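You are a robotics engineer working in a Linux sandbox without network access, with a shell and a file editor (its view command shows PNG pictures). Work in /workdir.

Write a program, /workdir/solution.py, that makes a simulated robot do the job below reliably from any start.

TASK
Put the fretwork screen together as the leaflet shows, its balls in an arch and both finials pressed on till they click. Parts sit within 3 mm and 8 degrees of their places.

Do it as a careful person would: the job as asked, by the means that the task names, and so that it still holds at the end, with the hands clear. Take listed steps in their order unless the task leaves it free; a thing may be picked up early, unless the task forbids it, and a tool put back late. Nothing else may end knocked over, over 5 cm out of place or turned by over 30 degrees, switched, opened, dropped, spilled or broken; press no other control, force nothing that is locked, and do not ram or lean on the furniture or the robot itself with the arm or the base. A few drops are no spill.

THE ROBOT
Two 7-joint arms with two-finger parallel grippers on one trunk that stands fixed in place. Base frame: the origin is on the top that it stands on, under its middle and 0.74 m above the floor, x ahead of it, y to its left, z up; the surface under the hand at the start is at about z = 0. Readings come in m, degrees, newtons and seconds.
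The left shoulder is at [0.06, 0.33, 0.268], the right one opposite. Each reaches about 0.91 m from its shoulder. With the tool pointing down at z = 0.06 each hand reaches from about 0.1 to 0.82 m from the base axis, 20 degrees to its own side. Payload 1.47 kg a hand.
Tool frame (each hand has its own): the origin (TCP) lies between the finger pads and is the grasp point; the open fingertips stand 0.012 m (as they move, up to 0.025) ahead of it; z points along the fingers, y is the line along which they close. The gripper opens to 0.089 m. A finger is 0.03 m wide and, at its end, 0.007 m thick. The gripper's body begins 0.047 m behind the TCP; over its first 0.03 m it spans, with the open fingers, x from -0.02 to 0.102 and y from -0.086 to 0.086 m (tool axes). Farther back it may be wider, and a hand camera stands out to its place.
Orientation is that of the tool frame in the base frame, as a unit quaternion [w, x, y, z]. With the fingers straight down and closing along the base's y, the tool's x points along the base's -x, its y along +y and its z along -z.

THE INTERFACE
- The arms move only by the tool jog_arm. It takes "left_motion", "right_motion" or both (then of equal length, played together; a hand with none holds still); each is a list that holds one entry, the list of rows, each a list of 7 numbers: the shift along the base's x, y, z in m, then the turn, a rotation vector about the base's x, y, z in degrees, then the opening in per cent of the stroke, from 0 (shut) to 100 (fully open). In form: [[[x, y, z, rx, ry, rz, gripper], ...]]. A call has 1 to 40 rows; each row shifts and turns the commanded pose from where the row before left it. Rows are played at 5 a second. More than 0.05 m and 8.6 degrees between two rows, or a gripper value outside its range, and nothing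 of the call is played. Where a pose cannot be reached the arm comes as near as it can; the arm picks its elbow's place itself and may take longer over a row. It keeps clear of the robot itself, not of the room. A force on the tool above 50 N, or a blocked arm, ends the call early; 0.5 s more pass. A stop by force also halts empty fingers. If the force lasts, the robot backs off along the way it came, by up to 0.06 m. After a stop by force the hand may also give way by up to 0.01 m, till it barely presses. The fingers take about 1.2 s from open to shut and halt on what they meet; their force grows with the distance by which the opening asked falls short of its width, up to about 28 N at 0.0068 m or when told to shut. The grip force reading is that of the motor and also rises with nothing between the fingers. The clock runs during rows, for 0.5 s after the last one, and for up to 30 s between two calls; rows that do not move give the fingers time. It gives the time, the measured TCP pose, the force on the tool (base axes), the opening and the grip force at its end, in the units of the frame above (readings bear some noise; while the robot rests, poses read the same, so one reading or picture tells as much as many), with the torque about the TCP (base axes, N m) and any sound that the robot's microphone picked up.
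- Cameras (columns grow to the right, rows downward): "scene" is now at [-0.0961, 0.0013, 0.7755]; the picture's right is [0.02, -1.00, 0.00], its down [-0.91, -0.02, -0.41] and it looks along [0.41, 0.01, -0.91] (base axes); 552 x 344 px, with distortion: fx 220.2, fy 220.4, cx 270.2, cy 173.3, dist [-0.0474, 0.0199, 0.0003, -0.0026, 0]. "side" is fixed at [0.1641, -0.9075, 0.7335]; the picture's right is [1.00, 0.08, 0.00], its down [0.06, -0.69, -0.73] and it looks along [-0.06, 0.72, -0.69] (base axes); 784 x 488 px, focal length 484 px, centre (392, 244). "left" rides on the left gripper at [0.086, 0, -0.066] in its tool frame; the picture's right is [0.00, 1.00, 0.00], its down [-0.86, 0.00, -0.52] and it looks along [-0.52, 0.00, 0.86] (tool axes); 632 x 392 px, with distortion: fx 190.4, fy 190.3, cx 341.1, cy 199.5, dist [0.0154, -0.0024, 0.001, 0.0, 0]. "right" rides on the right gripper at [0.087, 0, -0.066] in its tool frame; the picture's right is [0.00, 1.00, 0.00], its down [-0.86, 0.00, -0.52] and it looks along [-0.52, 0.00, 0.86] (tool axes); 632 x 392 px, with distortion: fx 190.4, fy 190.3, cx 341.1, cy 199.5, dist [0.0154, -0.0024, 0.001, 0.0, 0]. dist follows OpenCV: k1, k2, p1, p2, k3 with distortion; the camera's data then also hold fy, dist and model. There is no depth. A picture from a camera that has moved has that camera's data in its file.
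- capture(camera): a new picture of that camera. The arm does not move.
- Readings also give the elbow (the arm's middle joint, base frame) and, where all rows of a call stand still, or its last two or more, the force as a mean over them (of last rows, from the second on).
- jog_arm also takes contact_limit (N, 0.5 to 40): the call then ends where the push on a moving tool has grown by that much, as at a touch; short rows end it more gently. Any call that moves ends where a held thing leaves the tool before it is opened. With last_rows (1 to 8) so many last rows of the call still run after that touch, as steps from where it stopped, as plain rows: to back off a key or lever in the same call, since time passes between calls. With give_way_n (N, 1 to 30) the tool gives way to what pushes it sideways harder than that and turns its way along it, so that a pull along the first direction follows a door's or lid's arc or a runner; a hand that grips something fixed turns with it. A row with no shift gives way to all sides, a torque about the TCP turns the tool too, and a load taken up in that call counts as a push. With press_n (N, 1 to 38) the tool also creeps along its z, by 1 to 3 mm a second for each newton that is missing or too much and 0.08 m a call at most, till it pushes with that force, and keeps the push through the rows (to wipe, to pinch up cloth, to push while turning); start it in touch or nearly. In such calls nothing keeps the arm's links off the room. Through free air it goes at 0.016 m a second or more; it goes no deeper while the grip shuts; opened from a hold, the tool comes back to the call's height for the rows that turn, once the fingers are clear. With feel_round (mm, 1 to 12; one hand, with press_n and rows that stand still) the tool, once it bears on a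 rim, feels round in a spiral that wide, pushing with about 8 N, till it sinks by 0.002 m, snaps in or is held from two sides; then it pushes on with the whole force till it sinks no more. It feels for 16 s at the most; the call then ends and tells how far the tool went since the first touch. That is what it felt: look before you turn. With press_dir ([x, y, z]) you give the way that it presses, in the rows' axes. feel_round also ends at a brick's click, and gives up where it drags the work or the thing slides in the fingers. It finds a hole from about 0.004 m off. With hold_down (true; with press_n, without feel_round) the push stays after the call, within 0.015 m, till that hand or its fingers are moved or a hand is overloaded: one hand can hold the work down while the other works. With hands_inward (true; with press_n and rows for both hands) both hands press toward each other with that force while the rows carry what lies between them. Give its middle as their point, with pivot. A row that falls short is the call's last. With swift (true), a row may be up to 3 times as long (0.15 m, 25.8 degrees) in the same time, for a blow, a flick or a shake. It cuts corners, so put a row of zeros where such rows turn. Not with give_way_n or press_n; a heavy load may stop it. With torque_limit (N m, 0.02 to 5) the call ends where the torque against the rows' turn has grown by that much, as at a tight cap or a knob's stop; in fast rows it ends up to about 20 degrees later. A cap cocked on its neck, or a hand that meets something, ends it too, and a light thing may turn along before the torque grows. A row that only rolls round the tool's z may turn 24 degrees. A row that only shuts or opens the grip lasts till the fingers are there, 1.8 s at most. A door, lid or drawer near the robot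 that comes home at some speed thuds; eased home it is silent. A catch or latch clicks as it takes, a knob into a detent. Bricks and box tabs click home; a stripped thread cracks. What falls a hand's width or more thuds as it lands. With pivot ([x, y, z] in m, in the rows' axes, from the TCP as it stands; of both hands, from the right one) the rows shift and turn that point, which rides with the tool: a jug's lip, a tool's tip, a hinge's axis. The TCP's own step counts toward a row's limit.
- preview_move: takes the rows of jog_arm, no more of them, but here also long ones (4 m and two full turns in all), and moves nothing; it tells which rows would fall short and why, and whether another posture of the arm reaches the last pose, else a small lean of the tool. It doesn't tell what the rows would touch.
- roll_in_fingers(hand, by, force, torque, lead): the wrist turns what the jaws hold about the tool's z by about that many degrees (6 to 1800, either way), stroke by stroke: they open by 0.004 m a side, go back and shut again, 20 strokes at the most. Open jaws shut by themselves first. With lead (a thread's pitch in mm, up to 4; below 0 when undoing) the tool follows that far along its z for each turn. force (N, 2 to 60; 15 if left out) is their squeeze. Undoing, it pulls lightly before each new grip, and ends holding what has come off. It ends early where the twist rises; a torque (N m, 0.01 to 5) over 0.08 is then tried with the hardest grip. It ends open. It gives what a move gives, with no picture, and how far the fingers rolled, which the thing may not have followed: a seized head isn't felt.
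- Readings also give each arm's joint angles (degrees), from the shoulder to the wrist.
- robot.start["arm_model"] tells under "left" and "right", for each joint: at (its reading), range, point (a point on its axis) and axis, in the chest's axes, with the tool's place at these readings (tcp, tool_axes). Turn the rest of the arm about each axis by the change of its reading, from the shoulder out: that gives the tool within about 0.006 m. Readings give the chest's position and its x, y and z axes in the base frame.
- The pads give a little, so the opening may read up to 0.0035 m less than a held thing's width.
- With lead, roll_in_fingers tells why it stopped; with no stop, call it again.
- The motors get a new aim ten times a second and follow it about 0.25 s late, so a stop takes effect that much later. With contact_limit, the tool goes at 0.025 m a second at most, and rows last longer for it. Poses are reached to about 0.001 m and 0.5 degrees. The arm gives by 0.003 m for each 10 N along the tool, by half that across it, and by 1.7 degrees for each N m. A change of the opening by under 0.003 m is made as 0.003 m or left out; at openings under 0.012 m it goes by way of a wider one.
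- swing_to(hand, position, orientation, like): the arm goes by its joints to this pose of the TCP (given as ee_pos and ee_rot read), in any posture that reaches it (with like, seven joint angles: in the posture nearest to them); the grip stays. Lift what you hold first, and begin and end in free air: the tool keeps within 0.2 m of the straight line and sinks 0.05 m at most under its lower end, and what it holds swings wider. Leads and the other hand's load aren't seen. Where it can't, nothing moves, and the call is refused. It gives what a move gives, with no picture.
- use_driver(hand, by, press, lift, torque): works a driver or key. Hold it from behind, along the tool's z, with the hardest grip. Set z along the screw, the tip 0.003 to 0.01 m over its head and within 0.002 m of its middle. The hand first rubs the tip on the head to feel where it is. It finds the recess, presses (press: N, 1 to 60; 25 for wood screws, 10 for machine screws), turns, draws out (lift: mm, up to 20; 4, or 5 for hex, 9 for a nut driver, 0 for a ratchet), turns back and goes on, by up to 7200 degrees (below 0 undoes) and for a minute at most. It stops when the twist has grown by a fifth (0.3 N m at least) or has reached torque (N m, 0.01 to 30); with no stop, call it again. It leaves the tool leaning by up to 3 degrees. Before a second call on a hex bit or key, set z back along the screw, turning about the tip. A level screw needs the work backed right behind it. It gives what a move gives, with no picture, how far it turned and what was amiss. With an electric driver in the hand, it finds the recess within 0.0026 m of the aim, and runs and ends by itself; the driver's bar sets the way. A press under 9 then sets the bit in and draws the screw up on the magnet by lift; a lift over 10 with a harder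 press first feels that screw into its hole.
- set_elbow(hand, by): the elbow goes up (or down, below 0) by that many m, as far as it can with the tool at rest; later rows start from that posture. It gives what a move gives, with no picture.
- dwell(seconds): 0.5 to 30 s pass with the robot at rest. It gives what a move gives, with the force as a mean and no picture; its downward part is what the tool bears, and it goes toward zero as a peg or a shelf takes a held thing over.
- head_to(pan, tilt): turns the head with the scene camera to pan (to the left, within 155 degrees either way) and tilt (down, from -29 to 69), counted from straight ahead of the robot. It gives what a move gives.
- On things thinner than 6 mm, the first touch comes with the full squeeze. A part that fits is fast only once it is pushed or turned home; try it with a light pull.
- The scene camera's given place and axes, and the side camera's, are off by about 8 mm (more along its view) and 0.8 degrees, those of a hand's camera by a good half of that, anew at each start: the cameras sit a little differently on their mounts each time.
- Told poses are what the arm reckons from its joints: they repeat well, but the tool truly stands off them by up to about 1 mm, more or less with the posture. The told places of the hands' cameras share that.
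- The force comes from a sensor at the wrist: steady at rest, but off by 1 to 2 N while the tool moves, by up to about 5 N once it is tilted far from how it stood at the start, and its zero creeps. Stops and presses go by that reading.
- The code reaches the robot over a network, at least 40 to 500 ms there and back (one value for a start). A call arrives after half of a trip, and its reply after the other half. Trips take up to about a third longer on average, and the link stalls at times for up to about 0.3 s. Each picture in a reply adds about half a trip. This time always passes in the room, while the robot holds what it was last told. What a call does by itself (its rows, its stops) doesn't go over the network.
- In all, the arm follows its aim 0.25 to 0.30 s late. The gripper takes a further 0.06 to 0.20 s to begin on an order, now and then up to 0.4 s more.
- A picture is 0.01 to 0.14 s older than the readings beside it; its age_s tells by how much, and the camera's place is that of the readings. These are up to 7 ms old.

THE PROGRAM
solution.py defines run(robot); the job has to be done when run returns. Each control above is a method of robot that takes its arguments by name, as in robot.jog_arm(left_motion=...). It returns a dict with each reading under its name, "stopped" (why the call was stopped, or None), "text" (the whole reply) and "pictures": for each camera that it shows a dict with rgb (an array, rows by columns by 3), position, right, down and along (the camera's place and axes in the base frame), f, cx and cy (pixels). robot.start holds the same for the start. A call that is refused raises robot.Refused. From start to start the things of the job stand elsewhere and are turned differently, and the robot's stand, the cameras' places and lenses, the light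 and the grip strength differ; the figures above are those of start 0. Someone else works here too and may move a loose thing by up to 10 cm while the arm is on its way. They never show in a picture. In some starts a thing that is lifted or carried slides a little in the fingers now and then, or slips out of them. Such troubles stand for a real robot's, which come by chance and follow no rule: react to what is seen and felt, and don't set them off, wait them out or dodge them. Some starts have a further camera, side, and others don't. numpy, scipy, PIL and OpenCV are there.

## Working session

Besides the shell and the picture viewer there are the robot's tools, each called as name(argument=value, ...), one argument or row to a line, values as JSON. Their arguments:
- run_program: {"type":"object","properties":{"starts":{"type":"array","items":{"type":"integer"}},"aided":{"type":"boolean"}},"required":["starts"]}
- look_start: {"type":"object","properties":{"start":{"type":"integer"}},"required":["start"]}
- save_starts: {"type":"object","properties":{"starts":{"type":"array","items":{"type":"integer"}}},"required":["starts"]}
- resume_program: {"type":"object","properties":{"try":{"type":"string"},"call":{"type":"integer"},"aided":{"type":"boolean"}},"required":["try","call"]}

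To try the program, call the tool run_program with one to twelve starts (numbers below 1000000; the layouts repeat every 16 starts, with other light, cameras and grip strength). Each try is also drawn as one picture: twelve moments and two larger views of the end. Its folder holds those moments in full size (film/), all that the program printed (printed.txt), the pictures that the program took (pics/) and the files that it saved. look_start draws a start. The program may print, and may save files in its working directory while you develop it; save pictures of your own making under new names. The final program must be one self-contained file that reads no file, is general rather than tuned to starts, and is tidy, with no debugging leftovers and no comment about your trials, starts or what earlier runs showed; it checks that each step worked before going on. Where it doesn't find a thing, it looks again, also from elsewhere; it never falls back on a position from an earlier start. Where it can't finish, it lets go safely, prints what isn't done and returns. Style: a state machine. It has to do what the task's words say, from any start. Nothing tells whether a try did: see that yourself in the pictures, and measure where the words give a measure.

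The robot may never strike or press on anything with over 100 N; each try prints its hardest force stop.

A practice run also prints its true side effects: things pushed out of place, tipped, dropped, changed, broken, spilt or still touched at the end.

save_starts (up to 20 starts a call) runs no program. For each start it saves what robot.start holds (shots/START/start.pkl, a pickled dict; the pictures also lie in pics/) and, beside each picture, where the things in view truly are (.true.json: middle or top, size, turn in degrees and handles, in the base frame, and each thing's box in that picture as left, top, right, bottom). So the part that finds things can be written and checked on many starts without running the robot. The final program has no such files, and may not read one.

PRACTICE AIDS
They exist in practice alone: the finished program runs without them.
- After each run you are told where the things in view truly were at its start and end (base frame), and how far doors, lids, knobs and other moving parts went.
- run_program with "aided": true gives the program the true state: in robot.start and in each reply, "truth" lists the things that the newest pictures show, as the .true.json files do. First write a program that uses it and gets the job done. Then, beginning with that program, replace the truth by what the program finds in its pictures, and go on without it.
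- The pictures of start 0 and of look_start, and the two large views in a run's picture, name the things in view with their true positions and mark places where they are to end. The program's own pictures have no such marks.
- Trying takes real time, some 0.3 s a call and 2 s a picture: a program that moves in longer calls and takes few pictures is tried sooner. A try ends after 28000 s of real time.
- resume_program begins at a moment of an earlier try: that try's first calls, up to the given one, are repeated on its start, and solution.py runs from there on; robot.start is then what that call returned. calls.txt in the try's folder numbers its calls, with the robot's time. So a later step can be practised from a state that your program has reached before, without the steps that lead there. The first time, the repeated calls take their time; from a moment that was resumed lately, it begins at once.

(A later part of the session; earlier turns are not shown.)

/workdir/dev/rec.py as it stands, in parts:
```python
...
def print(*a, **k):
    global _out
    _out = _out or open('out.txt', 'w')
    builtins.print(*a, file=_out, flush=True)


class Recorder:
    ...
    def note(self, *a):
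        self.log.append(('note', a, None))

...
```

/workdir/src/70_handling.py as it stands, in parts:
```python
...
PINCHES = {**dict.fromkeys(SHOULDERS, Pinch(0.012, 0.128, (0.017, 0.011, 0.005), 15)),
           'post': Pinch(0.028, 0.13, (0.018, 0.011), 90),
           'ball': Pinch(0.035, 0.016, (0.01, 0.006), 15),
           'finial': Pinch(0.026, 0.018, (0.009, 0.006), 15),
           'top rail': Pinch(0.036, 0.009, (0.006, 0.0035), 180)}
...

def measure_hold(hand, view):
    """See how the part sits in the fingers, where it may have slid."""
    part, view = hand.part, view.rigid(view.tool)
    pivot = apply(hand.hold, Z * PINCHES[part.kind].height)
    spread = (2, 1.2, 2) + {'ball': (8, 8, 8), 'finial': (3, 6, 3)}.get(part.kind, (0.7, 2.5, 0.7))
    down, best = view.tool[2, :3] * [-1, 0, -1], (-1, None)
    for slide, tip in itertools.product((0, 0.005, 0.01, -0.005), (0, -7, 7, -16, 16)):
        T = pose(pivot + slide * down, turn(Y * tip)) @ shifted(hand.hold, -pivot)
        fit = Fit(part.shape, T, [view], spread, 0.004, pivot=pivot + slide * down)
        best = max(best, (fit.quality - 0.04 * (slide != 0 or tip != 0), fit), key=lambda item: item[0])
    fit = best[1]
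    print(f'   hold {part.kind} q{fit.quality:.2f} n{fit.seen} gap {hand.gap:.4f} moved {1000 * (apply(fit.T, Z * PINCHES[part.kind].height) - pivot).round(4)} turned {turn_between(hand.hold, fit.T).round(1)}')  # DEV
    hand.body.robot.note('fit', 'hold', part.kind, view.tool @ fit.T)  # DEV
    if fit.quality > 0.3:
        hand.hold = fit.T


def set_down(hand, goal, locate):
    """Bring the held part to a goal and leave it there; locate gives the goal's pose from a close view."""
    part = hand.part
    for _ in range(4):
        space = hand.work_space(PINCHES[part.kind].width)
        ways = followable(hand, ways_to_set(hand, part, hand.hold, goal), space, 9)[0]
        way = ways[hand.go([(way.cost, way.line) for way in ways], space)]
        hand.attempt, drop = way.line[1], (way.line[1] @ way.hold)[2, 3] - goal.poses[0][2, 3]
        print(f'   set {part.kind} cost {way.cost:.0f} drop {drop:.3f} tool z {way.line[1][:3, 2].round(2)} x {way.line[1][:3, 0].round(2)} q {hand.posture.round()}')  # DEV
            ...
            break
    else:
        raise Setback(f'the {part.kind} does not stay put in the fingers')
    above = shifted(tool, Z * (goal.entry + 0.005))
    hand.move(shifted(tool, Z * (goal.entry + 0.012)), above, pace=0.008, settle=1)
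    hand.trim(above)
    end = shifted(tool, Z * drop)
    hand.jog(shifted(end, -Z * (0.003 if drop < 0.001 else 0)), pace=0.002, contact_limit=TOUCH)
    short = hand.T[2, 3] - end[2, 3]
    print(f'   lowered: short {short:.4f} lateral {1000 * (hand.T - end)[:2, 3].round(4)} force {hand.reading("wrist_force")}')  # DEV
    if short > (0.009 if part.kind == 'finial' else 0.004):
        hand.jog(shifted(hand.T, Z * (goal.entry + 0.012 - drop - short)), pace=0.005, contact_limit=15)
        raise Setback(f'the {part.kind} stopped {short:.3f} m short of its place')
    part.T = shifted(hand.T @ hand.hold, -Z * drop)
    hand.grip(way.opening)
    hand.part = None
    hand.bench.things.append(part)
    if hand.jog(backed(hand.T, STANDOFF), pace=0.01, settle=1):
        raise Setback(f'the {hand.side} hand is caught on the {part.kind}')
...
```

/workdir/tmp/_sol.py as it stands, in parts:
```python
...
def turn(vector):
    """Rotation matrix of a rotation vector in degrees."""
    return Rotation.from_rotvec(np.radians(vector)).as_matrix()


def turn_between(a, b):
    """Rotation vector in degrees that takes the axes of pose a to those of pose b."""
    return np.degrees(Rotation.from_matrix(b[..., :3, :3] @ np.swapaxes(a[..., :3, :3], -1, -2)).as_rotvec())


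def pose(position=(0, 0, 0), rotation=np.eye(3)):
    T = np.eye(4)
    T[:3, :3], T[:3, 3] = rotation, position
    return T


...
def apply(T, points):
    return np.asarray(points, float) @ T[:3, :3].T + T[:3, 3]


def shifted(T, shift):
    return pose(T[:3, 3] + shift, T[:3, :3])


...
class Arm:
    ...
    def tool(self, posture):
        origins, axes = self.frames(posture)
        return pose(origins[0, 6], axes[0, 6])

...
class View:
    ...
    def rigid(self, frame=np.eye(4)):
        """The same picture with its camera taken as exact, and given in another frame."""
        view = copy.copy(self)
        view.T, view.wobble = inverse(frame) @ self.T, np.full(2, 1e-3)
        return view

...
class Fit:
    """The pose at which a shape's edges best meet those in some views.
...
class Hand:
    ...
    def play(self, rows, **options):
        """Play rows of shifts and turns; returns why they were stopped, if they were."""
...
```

```bash
cd /workdir && cat dev/main.py dev/rec.py dev/data.py dev/world.py dev/viz.py dev/build.py dev/mont.py; ls runs | tail -30; ls tmp | head -50
```

```text
def run(robot):
    robot = Recorder(robot)
    job = Job(robot)
    try:
        job.run()
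    except Exception:
        builtins.print(traceback.format_exc()[-900:])
        print(traceback.format_exc())
    print('end', job.body.readings['clock'])
    robot.save()


# DEV<
import pickle, time, traceback, builtins
_out = None


def print(*a, **k):
    global _out
    _out = _out or open('out.txt', 'w')
    builtins.print(*a, file=_out, flush=True)


class Recorder:
    def __init__(self, robot):
        self.robot, self.start, self.Refused, self.log = robot, robot.start, robot.Refused, []
        self.log.append(('start', {}, self.pack(robot.start)))

    def pack(self, reply):
        reply = dict(reply)
        if reply.get('pictures'):
            reply['pictures'] = {c: {**p, 'rgb': cv2.imencode('.png', np.asarray(p['rgb']))[1]} for c, p in reply['pictures'].items()}
        return reply

    def __getattr__(self, name):
        def call(**kw):
            try:
                reply = getattr(self.robot, name)(**kw)
            except self.Refused as e:
                self.log.append((name, kw, str(e)))
                raise
            self.log.append((name, kw, self.pack(reply)))
            return reply
        return call

    def note(self, *a):
        self.log.append(('note', a, None))

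    def save(self):
        pickle.dump(self.log, open('log.pkl', 'wb'))
# DEV>
from viz import *
import glob
def replay(S,run):
    """-> body, head view, {side:[views]}, truth list"""
    log=loadlog(run); bench=S.Bench(); b=S.Body(Fake(log),bench); views={'left':[],'right':[],'scene':[]}; truth={}
    for c in ('scene','left','right'): b.view(c,b.robot.start['pictures'][c])
    for n,kw,r in log:
        if n=='note' or isinstance(r,str): continue
        for t in r.get('truth',[]) or []:
            truth[(t['name'],tuple(np.round(t['centre'],2)))]=t
        if n=='start': continue
        if n=='capture':
            c=kw['camera']; pic=unpack(r)['pictures'][c]
            if c=='scene': views[c].append(b.view(c,pic))
            else:
                h=b.hands[c=='right']; b.robot.capture=lambda camera:{'pictures':{camera:pic}}; views[c].append(h.look())
        else: b.readings.update(r)
    return b,views,list(truth.values())
def runs(pat): return sorted(glob.glob('/workdir/runs/'+pat),key=lambda s:int(s.split('start')[-1])%16)
def coarse_rail(S,head):
    rails=[T for _,T in S.plank_poses([head],'red',S.SHAPES['top rail'].high,2)]
    return max(rails,key=lambda T:S.colour_map([head],'pale',S.apply(T,S.lattice((-.1,.1,.01),(-.03,.031,.06),.01))).mean())
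def calibrate(S,h,views,rail,n=4):
    shape=S.SHAPES['bottom rail']; vs=views[:n]
    for v in views: v.T=v.told; v.wobble=np.array((3,.3))
    T=S.plank_poses(vs,'red',shape.high,1,near=rail[:3,3],radius=.032)[0][1]
    f=S.Fit(shape,T,vs,(8,8,.3,.1,.1,3),reach=.012,mount=(5,5,5,.6,.6,.6))
    for v in vs: v.T=v.told@f.mount; v.wobble=np.array((.5,.1))
    g=S.Fit(shape,f.T,vs,(8,8,.3,.1,.1,3),reach=.004,mount=(5,5,5,.6,.6,.6))
    h.correction=f.mount@g.mount
    for v in views: v.T=v.told@h.correction; v.wobble=np.array((.6,.1))
    return g
def prepared(S,run):
    b,views,truth=replay(S,run); rail=coarse_rail(S,views['scene'][0]); fits={}
    for h in b.hands: fits[h.side]=calibrate(S,h,views[h.side],rail)
    return b,views,truth,fits
def rectify(view,o,u,v,ur,vr,res):
    us=np.arange(ur[0],ur[1],res); vs=np.arange(vr[1],vr[0],-res)
    G=np.array(o)+us[None,:,None]*np.array(u)+vs[:,None,None]*np.array(v)
    px,ok=view.project(G)
    return cv2.remap(np.ascontiguousarray(view.rgb[...,::-1]),px[...,0].astype(np.float32),px[...,1].astype(np.float32),cv2.INTER_CUBIC)
def gridded(im,ur,vr,res,grid=0.005):
    im=(255*(im/max(np.percentile(im,99),1)).clip(0,1)**0.7).astype(np.uint8); ov=im.copy()
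    for k in range(-100,100):
        t=k*grid; r=int(round((vr[1]-t)/res)); c=int(round((t-ur[0])/res))
        cv2.line(ov,(0,r),(9999,r),(255,0,0),1); cv2.line(ov,(c,0),(c,9999),(255,0,0),1)
        if k%2==0: cv2.putText(im,'%g'%round(t*1000,1),(0,r),0,.35,(255,255,255))
    return cv2.addWeighted(im,.8,ov,.2,0)
def events(S,run):
    """yields dicts for each note('fit',...) with the last view"""
    log=loadlog(run); bench=S.Bench(); b=S.Body(Fake(log),bench); view=None; n=0; truth=[]; early={'left':[],'right':[]}
    for c in ('scene','left','right'): b.view(c,b.robot.start['pictures'][c])
    has=any(x[0]=='note' and x[1][0]=='correction' for x in log)
    for name,kw,r in log[1:]:
        if name=='note':
            if kw[0]=='correction': b.hands[kw[1]=='right'].correction=kw[2]
            if kw[0]=='fit':
                if callable(view): view=view()
                yield dict(tag=kw[1],kind=kw[2],T=kw[3],extra=kw[4:],view=view,call=n,truth=truth,body=b,hand=h)
            continue
        n+=1
        if isinstance(r,str): continue
        if name=='capture':
            c=kw['camera']; truth=r.get('truth',[])
            if c=='scene': head=b.view(c,unpack(r)['pictures'][c]); continue
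            h=b.hands[c=='right']; pic=unpack(r)['pictures'][c]; b.robot.capture=lambda camera,pic=pic:{'pictures':{camera:pic}}; view=h.look()
            if not has:
                early[c].append(view)
                if len(early[c])==4: calibrate(S,h,early[c],coarse_rail(S,head))
        else: b.readings.update(r)
def show_event(S,e,size=330,margin=20,T=None):
    v=e['view']; _,px,n,k=v.edges(S.SHAPES[e['kind']],S.inverse(v.T)@(e['T'] if T is None else T))
    im=overlay(v,[(px,k)],size,margin); cv2.putText(im,'%d %s'%(e['call'],e['tag']),(2,12),0,.45,(255,255,255)); return im
def true_of(S,e):
    m=S.apply(e['T'],S.SHAPES[e['kind']].middle)
    ts=[t for t in e['truth'] if e['kind'] in t['name']]
    return min(ts,key=lambda t:np.linalg.norm(m-t['centre'])) if ts else None
from data import *
import json
def truth_of(s):
    t={}
    for f in glob.glob(f'/workdir/shots/{s}/pics/*.true.json')+glob.glob(f'/workdir/shots/{s+16}/pics/*.true.json'):
        d=json.load(open(f)); d=d if isinstance(d,list) else d.get('things',d)
        for x in d: t[(x['name'],tuple(round(c,2) for c in x['centre']))]=x
    return list(t.values())
def surveyed(S,run):
    cache='/workdir/tmp/bench_%s.pkl'%run.split('/')[-1]
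    import os
    if os.path.exists(cache):
        log=loadlog(run); B=S.Bench(); b=S.Body(Fake(log),B)
        for n,kw,r in log:
            if isinstance(r,dict) and n not in('capture','start'): b.readings.update(r)
        things,B.edges=pickle.load(open(cache,'rb')); B.things=[S.Thing(*t) for t in things]
    else:
        b,views,truth,fits=prepared(S,run); vs=views['left']+views['right']; head=views['scene'][0]; B=b.hands[0].bench
        B.put('bottom rail',fits['left'].T); B.put('jig',fits['left'].T)
        B.edges=[(e,w,.025) for e,w in S.table_edges([head])]
        B.put('leaflet',S.leaflet_pose(head)[1]); B.refine_leaflet(vs)
        B.find_uprights(vs); B.find_block(vs); B.find_plank('top rail',vs); B.find_plank('board',vs); B.find_pegs(vs); B.find_small_parts(vs)
        pickle.dump(([(t.kind,t.T) for t in B.things],B.edges),open(cache,'wb'))
    B.surveyed=True
    for h in b.hands: h.rail=B.rail.T
    return b,B
import sys,json,cv2,numpy as np,pickle
sys.path.insert(0,'/workdir/dev')
import build
from mont import mont
np.set_printoptions(suppress=True,precision=4,linewidth=200)
def loadpic(p):
    d=json.load(open(p+'.json')); d['rgb']=np.ascontiguousarray(cv2.imread(p+'.png')[...,::-1]); return d
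def overlay(view,items,size=480,margin=25,crop=True):
    """items: list of (pixels,kinds)"""
    px=np.vstack([p for p,k in items]) if items else np.zeros((0,2))
    H,W=view.rgb.shape[:2]
    if crop and len(px): x0,y0=np.maximum(px.min(0)-margin,0).astype(int); x1,y1=np.minimum(px.max(0)+margin,[W,H]).astype(int)
    else: x0,y0,x1,y1=0,0,W,H
    s=size/max(x1-x0,y1-y0)
    im=cv2.resize(np.ascontiguousarray(view.rgb[y0:y1,x0:x1,::-1]),None,fx=s,fy=s,interpolation=cv2.INTER_CUBIC)
    im=(255*(im/max(np.percentile(im,99),1)).clip(0,1)**0.8).astype(np.uint8)
    for p,k in items:
        for (u,v),kk in zip(p,k):
            cv2.circle(im,(int(((u-x0+.5)*s-.5)*16),int(((v-y0+.5)*s-.5)*16)),16,[(0,255,0),(255,128,0),(0,255,255)][int(kk)],-1,cv2.LINE_AA,4)
    return im
def showfit(f,size=480,margin=25):
    out=[]
    for i,v in enumerate(f.views):
        _,px,n,k=f.edges(i)
        if len(px)>3: out.append(overlay(v,[(px,k)],size,margin))
    return out
def unpack(r):
    if isinstance(r,dict) and r.get('pictures'):
        r=dict(r); r['pictures']={c:{**p,'rgb':cv2.imdecode(p['rgb'],1)} for c,p in r['pictures'].items()}
    return r
def loadlog(run):
    import glob
    d=glob.glob('/workdir/runs/%03d_*'%int(run))[0] if str(run).isdigit() else run
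    return pickle.load(open(d+'/log.pkl','rb'))
class Fake:
    class Refused(Exception): pass
    def __init__(s,log): s.start=unpack(log[0][2])
import glob,re,sys
def source(dev=True,extra=(),upto=None):
    out=[]
    for f in sorted(glob.glob('/workdir/src/*.py')):
        if upto and f.split('/')[-1][:2]>upto: continue
        out.append(open(f).read())
    s=''.join(out)
    if not dev:
        s=re.sub(r'(?ms)^[ ]*# DEV<.*?# DEV>\n','',s); s=re.sub(r'(?m)^.*# DEV\n','',s)
    return s+''.join('\n'+open(e).read() for e in extra)
def load(extra=(),upto=None):
    import types
    src=source(True,extra,upto); open('/workdir/tmp/_sol.py','w').write(src)
    m=types.ModuleType('sol'); exec(compile(src,'/workdir/tmp/_sol.py','exec'),m.__dict__); return m
if __name__=='__main__':
    a=sys.argv[1:]
    final='final' in a
    open('/workdir/solution.py','w').write(source(not final,[x for x in a if x.endswith('.py')]))
import cv2,sys,numpy as np
def mont(ims,cols,out=None):
    h=max(i.shape[0] for i in ims); w=max(i.shape[1] for i in ims)
    ims=[cv2.copyMakeBorder(i,0,h-i.shape[0],0,w-i.shape[1],cv2.BORDER_CONSTANT) for i in ims]
    while len(ims)%cols: ims.append(np.zeros_like(ims[0]))
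    m=np.vstack([np.hstack(ims[i:i+cols]) for i in range(0,len(ims),cols)])
    if out: cv2.imwrite(out,m)
    return m
if __name__=='__main__':
    # mont.py out cols scale file[:x0,y0,x1,y1] ...
    out,cols,sc=sys.argv[1],int(sys.argv[2]),float(sys.argv[3]); ims=[]
    for a in sys.argv[4:]:
        f,*c=a.split(':'); im=cv2.imread(f)
        if c: x0,y0,x1,y1=map(int,c[0].split(',')); im=im[y0:y1,x0:x1]
        im=cv2.resize(im,None,fx=sc,fy=sc,interpolation=cv2.INTER_CUBIC if sc>1 else cv2.INTER_AREA)
        cv2.putText(im,f.split('/')[-1][:-4],(4,14),0,0.45,(0,0,255),1); ims.append(im)
    mont(ims,cols,out)
002_start0
003_start0
004_start15
006_start5
007_start15
008_start5
008_start7
009_start0
009_start1
009_start2
009_start21
009_start23
009_start3
009_start4
009_start6
010_start0
010_start6
011_start2
011_start9
_sol.py
a.png
a.py
b.png
bench_009_start0.pkl
bench_009_start3.pkl
c.png
carve.pkl
carve.py
det.py
k.py
m.png
m0.png
m1.png
pl.py
rect.py
summ.py
t1.py
t2.py
t3.py
t4.py
t5.py
t6.py
t7.py
```

```bash
cd /workdir && cat runs/011_start2/out.txt | tail -70; ls runs/011_start2
```

```text
== orient None clock 0.0 cpu 0 call 0
== survey None clock 12.4 cpu 2 call 8
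   calibrated right q0.93 [ 0.1893 -0.1495  0.    ] 90.09
   calibrated left q0.93 [ 0.1911 -0.1502  0.    ] 90.07
   upright middle spindle [0.1757 0.2371] [np.float64(0.68), np.float64(0.8), np.float64(0.68), np.float64(0.07)] 2
   upright middle spindle [0.1747 0.2973] [np.float64(0.67), np.float64(0.8), np.float64(0.68), np.float64(0.08)] 2
   upright low spindle [0.1763 0.1768] [np.float64(0.75), np.float64(0.66), np.float64(0.56), np.float64(0.07)] 89
   upright high spindle [0.1768 0.1169] [np.float64(0.57), np.float64(0.6), np.float64(0.74), np.float64(0.06)] 0
   upright post [0.2521 0.1326] [np.float64(0.15), np.float64(0.14), np.float64(0.16), np.float64(0.59)] 0
   upright low spindle [0.251  0.2076] [np.float64(0.74), np.float64(0.65), np.float64(0.54), np.float64(0.1)] 1
   upright post [0.2507 0.2826] [np.float64(0.12), np.float64(0.13), np.float64(0.14), np.float64(0.68)] 2
   block 1.05 q0.75 [0.213 0.207]
   block -2.00 q0.00 [0.035 0.034]
   top rail 1.39 q0.90 [ 0.296 -0.132]
   top rail 0.66 q0.79 [ 0.188 -0.15 ]
   board 1.22 q0.87 [ 0.23 -0.51]
   board 0.36 q0.00 [0.21 0.21]
   small ball [ 0.3286 -0.4301  0.0158] 1 0.93
   small ball [ 0.3235 -0.6347  0.0156] 1 0.92
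   small ball [ 0.1198 -0.4806  0.0161] 2 0.84
   small finial [ 0.1166 -0.5736  0.0122] 95 0.81
   small ball [ 0.1632 -0.6893  0.0163] 2 0.81
   small ball [ 0.2778 -0.5432  0.0274] 1 0.76
   small finial [ 0.2379 -0.4021  0.0225] 99 0.48
   small finial [ 0.2317 -0.4002  0.0326] 5 0.39
   small finial [0.1616 0.0997 0.0448] 14 0.38
   small ball [ 0.2387 -0.4035  0.0292] 86 0.35
   small finial [0.2787 0.1099 0.0458] 4 0.34
== choose None clock 90.5 cpu 36 call 64
== fetch ('high spindle', np.float64(0.0)) clock 90.5 cpu 37 call 64
   take high spindle left style (0, 0) cost 48 opening 0.034 yaw 30 q [ 11. -62.  40. 156.  35.  82.  56.]
   sight high spindle q0.69 n139 moved [ 0.2  0.  -0.1] turned [-0.1 -0.1 -0.8]
   sight high spindle q0.67 n278 moved [-0.3 -0.2 -0.2] turned [ 0.1 -0.2  0.3]
   hold high spindle q0.52 n124 gap 0.0120 moved [-2.1 -0.  -0.2] turned [ 0.1 -0.5 -0. ]
== place ('high spindle', np.float64(0.0)) clock 135.1 cpu 39 call 75
   set high spindle cost 0 drop -0.000 tool z [ 0. -0. -1.] x [ 0.5  -0.87  0.  ] q [ 32.  11.  45. 115. -10.  57.  22.]
   hold high spindle q0.42 n126 gap 0.0120 moved [-0.6 -0.4  0.2] turned [ 0.  1. -0.]
   rail q0.90 n179 moved [ 0.2 -0.1 -0.1] turned [ 0.05 -0.    0.08]
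   stopped: stopped in row 14 (left hand): the force on the tool changed by as much as was asked; the commanded pose now lies on the row's line, as far along as the tool got [ 0.1918 -0.1525  0.1424] [0.  0.  0.2]
   lowered: short -0.0001 lateral [-0.3  0. ] force [0.  0.  0.2]
== check ('high spindle', np.float64(0.0)) clock 149.8 cpu 40 call 84
   check q0.61 n136 off [ 0.2  1.  -1.1]
== choose ('high spindle', np.float64(0.0)) clock 149.8 cpu 40 call 85
== fetch ('low spindle', np.float64(-0.1)) clock 149.8 cpu 41 call 85
   take low spindle left style (15, 0) cost 133 opening 0.034 yaw -90 q [ 23. -50.  34. 155.  15.  82. -50.]
   sight low spindle q0.79 n142 moved [ 0.4  0.8 -0.1] turned [ 0.  -0.3  0. ]
   sight low spindle q0.79 n284 moved [-0.   0.2 -0.3] turned [-0.  -0.1 -0.4]
   hold low spindle q0.62 n136 gap 0.0120 moved [-0.7  0.1  0.3] turned [-0.3 -0.3  0.1]
== place ('low spindle', np.float64(-0.1)) clock 165.2 cpu 43 call 95
   set low spindle cost 0 drop -0.000 tool z [-0.18 -0.18 -0.97] x [ 0.68  0.69 -0.25] q [ 33.  28.  48. 100. -10.  52. 126.]
   hold low spindle q0.56 n131 gap 0.0120 moved [-0.9 -0.2  0.6] turned [-0.   0.6 -0. ]
   rail q0.85 n92 moved [ 0.3  0.2 -0.3] turned [-0.01 -0.   -0.07]
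   lowered: short -0.0011 lateral [-0.7 -0.8] force [-0.2  0.1  3.1]
== check ('low spindle', np.float64(-0.1)) clock 182.7 cpu 43 call 104
   check q0.66 n142 off [-0.3 -0.1 -1.2]
== choose ('low spindle', np.float64(-0.1)) clock 182.7 cpu 44 call 105
== fetch ('low spindle', np.float64(0.1)) clock 182.7 cpu 45 call 105
   take low spindle left style (0, 0) cost 49 opening 0.034 yaw 30 q [ 12. -53.  17. 160.  15.  73.  47.]
   sight low spindle q0.77 n144 moved [-0.  -0.1 -0.1] turned [-0.2 -0.1 -1.2]
   sight low spindle q0.76 n283 moved [-0.  -0.1 -0.3] turned [ 0.  -0.1 -2.1]
   hold low spindle q0.62 n135 gap 0.0120 moved [-0.4 -0.3  1.1] turned [-0.2 -1.5  0. ]
== place ('low spindle', np.float64(0.1)) clock 200.1 cpu 46 call 116
   set low spindle cost 0 drop -0.000 tool z [-0.01 -0.02 -1.  ] x [-0.5  -0.87  0.02] q [ 49. -11.  21. 136.   6.  54. -54.]
   hold low spindle q0.49 n132 gap 0.0120 moved [-1.4  0.3 -1.7] turned [-0.1  1.6  0. ]
   rail q0.85 n106 moved [ 0.5  0.4 -0.1] turned [-0.02  0.    0.13]
   stopped: stopped in row 6 (left hand): the force on the tool changed by as much as was asked; the commanded pose now lies on the row's line, as far along as the tool got [ 0.1904 -0.0517  0.1601] [ 0.   0.1 -0.1]
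   lowered: short 0.0186 lateral [ 0.3 -0.2] force [ 0.   0.1 -0.1]
Setback: the low spindle stopped 0.019 m short of its place
== recover ('low spindle', np.float64(0.1)) clock 215.3 cpu 47 call 124
end 215.3
calls.txt
film
film.png
log.pkl
out.txt
pics
printed.txt
solution.py
```

View /workdir/start0/pics/000_side.png

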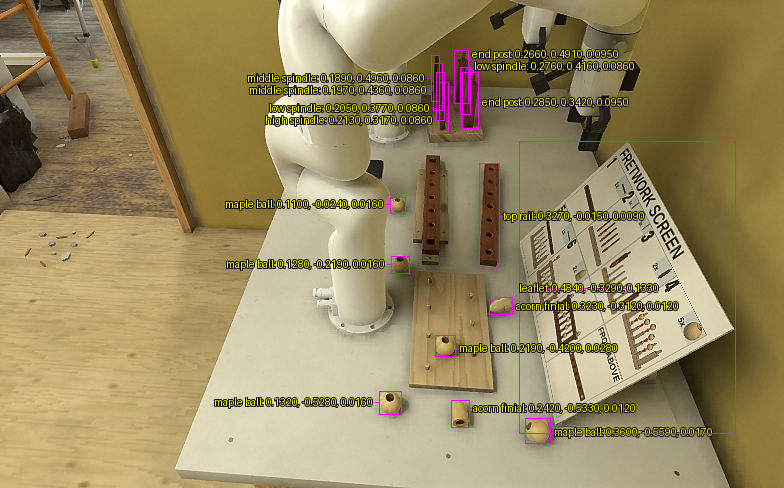

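```bash
cd /workdir && python3 - <<'EOF'
import re
p='src/70_handling.py'; s=open(p).read()
a=s.index('def measure_hold'); b=s.index('def set_down')
s=s[:a]+'''def measure_hold(hand, view):
    """See whether the part has slid or tipped in the fingers; a change has to show plainly to be believed."""
    part, view = hand.part, view.rigid(view.tool)
    pivot = apply(hand.hold, Z * PINCHES[part.kind].height)
    still = Fit(part.shape, hand.hold, [view], (0.15, 0.3, 0.15, 0.1, 0.1, 0.1), 0.002, pivot=pivot)
    spread = (0.7, 0.5, 1.5) + {'ball': (8, 8, 8), 'finial': (3, 6, 3)}.get(part.kind, (0.3, 2.0, 0.3))
    down, best = view.tool[2, :3] * [-1, 0, -1], (-1, None)
    for slide, tip in itertools.product((0, 0.005, 0.01, -0.005), (0, -7, 7, -16, 16)):
        T = pose(pivot + slide * down, turn(Y * tip)) @ shifted(hand.hold, -pivot)
        fit = Fit(part.shape, T, [view], spread, 0.004, pivot=pivot + slide * down)
        best = max(best, (fit.quality - 0.04 * (slide != 0 or tip != 0), fit), key=lambda item: item[0])
    fit = best[1]
    print(f'   hold {part.kind} still q{still.quality:.2f} q{fit.quality:.2f} n{fit.seen} gap {hand.gap:.4f} moved {1000 * (apply(fit.T, Z * PINCHES[part.kind].height) - pivot).round(4)} turned {turn_between(hand.hold, fit.T).round(1)}')  # DEV
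    hand.body.robot.note('fit', 'hold', part.kind, view.tool @ fit.T, view.tool @ hand.hold)  # DEV
    if best[0] > max(still.quality + 0.12, 0.3):
        print('   SLID')  # DEV
        hand.hold = fit.T


'''+s[b:]
s=s.replace('''    short = hand.T[2, 3] - end[2, 3]
    print(f'   lowered''','''    if hand.T[2, 3] - end[2, 3] > 0.009:
        print(f'   RIM {hand.T[2, 3] - end[2, 3]:.4f}')  # DEV
        hand.play([np.zeros(6)] * 5, press_n=10, press_dir=[0, 0, -1], feel_round=6)
        print(hand.body.readings['text'])  # DEV
    short = hand.T[2, 3] - end[2, 3]
    print(f'   lowered''')
s=s.replace("if short > (0.009 if part.kind == 'finial' else 0.004):","if short > 0.009:")
open(p,'w').write(s)
EOF
python3 dev/build.py dev/rec.py dev/main.py
```

```text
(no output)
```

run_program(
  starts=[9,14,1,10],
  aided=true,
)

```text
start 9: the program ran to its end; ended at 167 s after 82 calls; force stops 0; side effects: fw spindle2 is still touched; picture: runs/012_start9/film.png
truly, at the start (base frame, m): low spindle middle [0.316, 0.265, 0.086], turned -105.0 degrees; maple ball middle [0.197, -0.577, 0.028], turned -174.0 degrees; middle spindle middle [0.348, 0.381, 0.086], turned -105.0 degrees; maple ball middle [0.262, -0.434, 0.028], turned -113.0 degrees; high spindle middle [0.301, 0.207, 0.086], turned -105.0 degrees; maple ball middle [0.336, -0.563, 0.016], turned -117.0 degrees; middle spindle middle [0.332, 0.323, 0.086], turned -105.0 degrees; maple ball middle [0.337, -0.475, 0.016], turned 34.0 degrees; low spindle middle [0.397, 0.274, 0.086], turned -105.0 degrees; maple ball middle [0.119, -0.574, 0.016], turned 170.0 degrees; end post middle [0.416, 0.347, 0.095], turned -105.0 degrees; end post middle [0.377, 0.202, 0.095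], turned -105.0 degrees; top rail middle [0.307, -0.078, 0.009], turned -88.0 degrees; acorn finial middle [0.318, -0.316, 0.012], turned -36.0 degrees; acorn finial middle [0.22, -0.642, 0.012], turned 45.0 degrees; leaflet middle [0.514, -0.339, 0.133], turned -90.0 degrees
truly, at the end (base frame, m): low spindle middle [0.316, 0.265, 0.086], turned -105.0 degrees; maple ball middle [0.197, -0.577, 0.028], turned -174.0 degrees; middle spindle middle [0.348, 0.381, 0.086], turned -105.0 degrees; maple ball middle [0.262, -0.434, 0.028], turned -113.0 degrees; high spindle middle [0.184, -0.097, 0.111], turned 91.0 degrees; maple ball middle [0.336, -0.563, 0.016], turned -117.0 degrees; middle spindle middle [0.332, 0.323, 0.086], turned -105.0 degrees; maple ball middle [0.337, -0.475, 0.016], turned 34.0 degrees; low spindle middle [0.397, 0.274, 0.086], turned -105.0 degrees; maple ball middle [0.119, -0.574, 0.016], turned 170.0 degrees; end post middle [0.416, 0.347, 0.095], turned -105.0 degrees; end post middle [0.377, 0.202, 0.095], turned -105.0 degrees; top rail middle [0.307, -0.078, 0.009], turned -88.0 degrees; acorn finial middle [0.318, -0.316, 0.012], turned -36.0 degrees; acorn finial middle [0.22, -0.642, 0.012], turned 45.0 degrees; bottom rail middle [0.19, -0.1, 0.013], turned -90.0 degrees

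start 14: the program ran to its end; ended at 798 s after 435 calls; force stops 0; side effects: none; picture: runs/012_start14/film.png
truly, at the start (base frame, m): low spindle middle [0.268, 0.306, 0.086], turned -58.0 degrees; maple ball middle [0.246, -0.263, 0.016], turned -23.0 degrees; middle spindle middle [0.205, 0.408, 0.086], turned -58.0 degrees; maple ball middle [0.24, -0.584, 0.016], turned 72.0 degrees; high spindle middle [0.299, 0.255, 0.086], turned -58.0 degrees; maple ball middle [0.331, -0.451, 0.016], turned 135.0 degrees; middle spindle middle [0.236, 0.357, 0.086], turned -58.0 degrees; maple ball middle [0.318, -0.354, 0.016], turned -136.0 degrees; low spindle middle [0.316, 0.371, 0.086], turned -58.0 degrees; maple ball middle [0.34, -0.546, 0.016], turned 25.0 degrees; end post middle [0.276, 0.434, 0.095], turned -58.0 degrees; end post middle [0.355, 0.307, 0.095], turned -58.0 degrees; top rail middle [0.305, 0.003, 0.009], turned -92.0 degrees; acorn finial middle [0.243, -0.528, 0.024], turned -54.0 degrees; acorn finial middle [0.173, -0.582, 0.012], turned -170.0 degrees; peg board middle [0.23, -0.41, 0.011], turned -90.0 degrees
truly, at the end (base frame, m): low spindle middle [0.191, -0.149, 0.086], turned -102.0 degrees; maple ball middle [0.191, -0.049, 0.12], turned -8.0 degrees; middle spindle middle [0.19, 0.001, 0.086], turned -164.0 degrees; maple ball middle [0.191, -0.149, 0.068], turned -123.0 degrees; high spindle middle [0.191, -0.049, 0.086], turned -174.0 degrees; maple ball middle [0.191, -0.099, 0.094], turned -114.0 degrees; middle spindle middle [0.19, -0.099, 0.086], turned -122.0 degrees; maple ball middle [0.191, 0.0, 0.094], turned 2.0 degrees; low spindle middle [0.19, 0.051, 0.086], turned -147.0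 degrees; maple ball middle [0.19, 0.051, 0.068], turned 51.0 degrees; end post middle [0.191, 0.106, 0.095], turned -90.0 degrees; end post middle [0.191, -0.204, 0.095], turned -90.0 degrees; top rail middle [0.19, -0.049, 0.16], turned -90.0 degrees; acorn finial middle [0.191, 0.106, 0.189], turned -37.0 degrees; acorn finial middle [0.191, -0.204, 0.189], turned -46.0 degrees

start 1: the program ran to its end; ended at 272 s after 142 calls; force stops 0; side effects: fw spindle3 is still touched; picture: runs/012_start1/film.png
truly, at the start (base frame, m): low spindle middle [0.284, 0.264, 0.086], turned -98.0 degrees; maple ball middle [0.123, -0.451, 0.016], turned -41.0 degrees; middle spindle middle [0.301, 0.383, 0.086], turned -98.0 degrees; maple ball middle [0.33, -0.292, 0.016], turned -33.0 degrees; high spindle middle [0.275, 0.204, 0.086], turned -98.0 degrees; maple ball middle [0.119, -0.554, 0.016], turned -144.0 degrees; middle spindle middle [0.292, 0.323, 0.086], turned -98.0 degrees; maple ball middle [0.192, -0.578, 0.016], turned 120.0 degrees; low spindle middle [0.362, 0.283, 0.086], turned -98.0 degrees; maple ball middle [0.208, -0.454, 0.028], turned -155.0 degrees; end post middle [0.373, 0.357, 0.095], turned -98.0 degrees; end post middle [0.352, 0.209, 0.095], turned -98.0 degrees; top rail middle [0.275, -0.041, 0.009], turned -94.0 degrees; acorn finial middle [0.145, -0.237, 0.012], turned -88.0 degrees; acorn finial middle [0.347, -0.486, 0.012], turned 169.0 degrees; leaflet middle [0.48, -0.408, 0.133], turned -89.0 degrees
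truly, at the end (base frame, m): low spindle middle [0.189, -0.15, 0.086], turned -83.0 degrees; maple ball middle [0.123, -0.451, 0.016], turned -41.0 degrees; middle spindle middle [0.3, 0.383, 0.086], turned -98.0 degrees; maple ball middle [0.33, -0.292, 0.016], turned -33.0 degrees; high spindle middle [0.189, -0.05, 0.086], turned 172.0 degrees; maple ball middle [0.119, -0.554, 0.016], turned -144.0 degrees; middle spindle middle [0.18, -0.098, 0.115], turned 141.0 degrees; maple ball middle [0.192, -0.578, 0.016], turned 120.0 degrees; low spindle middle [0.189, 0.05, 0.086], turned -174.0 degrees; maple ball middle [0.208, -0.454, 0.028], turned -155.0 degrees; end post middle [0.372, 0.357, 0.095], turned -98.0 degrees; end post middle [0.351, 0.209, 0.095], turned -98.0 degrees; top rail middle [0.275, -0.041, 0.009], turned -94.0 degrees; acorn finial middle [0.145, -0.237, 0.012], turned -88.0 degrees; acorn finial middle [0.347, -0.486, 0.012], turned 169.0 degrees; bottom rail middle [0.189, -0.05, 0.013], turned -90.0 degrees

start 10: the program ran to its end; ended at 339 s after 180 calls; force stops 0; side effects: none; picture: runs/012_start10/film.png
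truly, at the start (base frame, m): low spindle middle [0.257, 0.324, 0.086], turned -110.0 degrees; maple ball middle [0.327, -0.552, 0.016], turned -33.0 degrees; middle spindle middle [0.297, 0.437, 0.086], turned -110.0 degrees; maple ball middle [0.304, -0.245, 0.016], turned 131.0 degrees; high spindle middle [0.236, 0.267, 0.086], turned -110.0 degrees; maple ball middle [0.154, -0.577, 0.016], turned -172.0 degrees; middle spindle middle [0.277, 0.38, 0.086], turned -110.0 degrees; maple ball middle [0.122, -0.496, 0.016], turned 92.0 degrees; low spindle middle [0.337, 0.326, 0.086], turned -110.0 degrees; maple ball middle [0.174, -0.282, 0.028], turned -73.0 degrees; end post middle [0.363, 0.397, 0.095], turned -110.0 degrees; end post middle [0.312, 0.256, 0.095], turned -110.0 degrees; top rail middle [0.323, -0.016, 0.009], turned -90.0 degrees; acorn finial middle [0.125, -0.224, 0.012], turned -170.0 degrees; acorn finial middle [0.258, -0.516, 0.024], turned -93.0 degrees; drying block middle [0.302, 0.339, 0.013], turned -110.0 degrees
truly, at the end (base frame, m): low spindle middle [0.19, -0.15, 0.086], turned -168.0 degrees; maple ball middle [0.327, -0.552, 0.016], turned -33.0 degrees; middle spindle middle [0.19, 0.0, 0.086], turned -54.0 degrees; maple ball middle [0.304, -0.245, 0.016], turned 131.0 degrees; high spindle middle [0.189, -0.05, 0.086], turned 176.0 degrees; maple ball middle [0.154, -0.577, 0.016], turned -172.0 degrees; middle spindle middle [0.189, -0.1, 0.086], turned 97.0 degrees; maple ball middle [0.122, -0.496, 0.016], turned 92.0 degrees; low spindle middle [0.189, 0.05, 0.086], turned 115.0 degrees; maple ball middle [0.174, -0.282, 0.028], turned -73.0 degrees; end post middle [0.363, 0.397, 0.095], turned -110.0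 degrees; end post middle [0.19, -0.205, 0.095], turned -91.0 degrees; top rail middle [0.323, -0.016, 0.009], turned -90.0 degrees; acorn finial middle [0.125, -0.224, 0.012], turned -170.0 degrees; acorn finial middle [0.258, -0.516, 0.024], turned -93.0 degrees; bottom rail middle [0.19, -0.05, 0.013], turned -90.0 degrees
```

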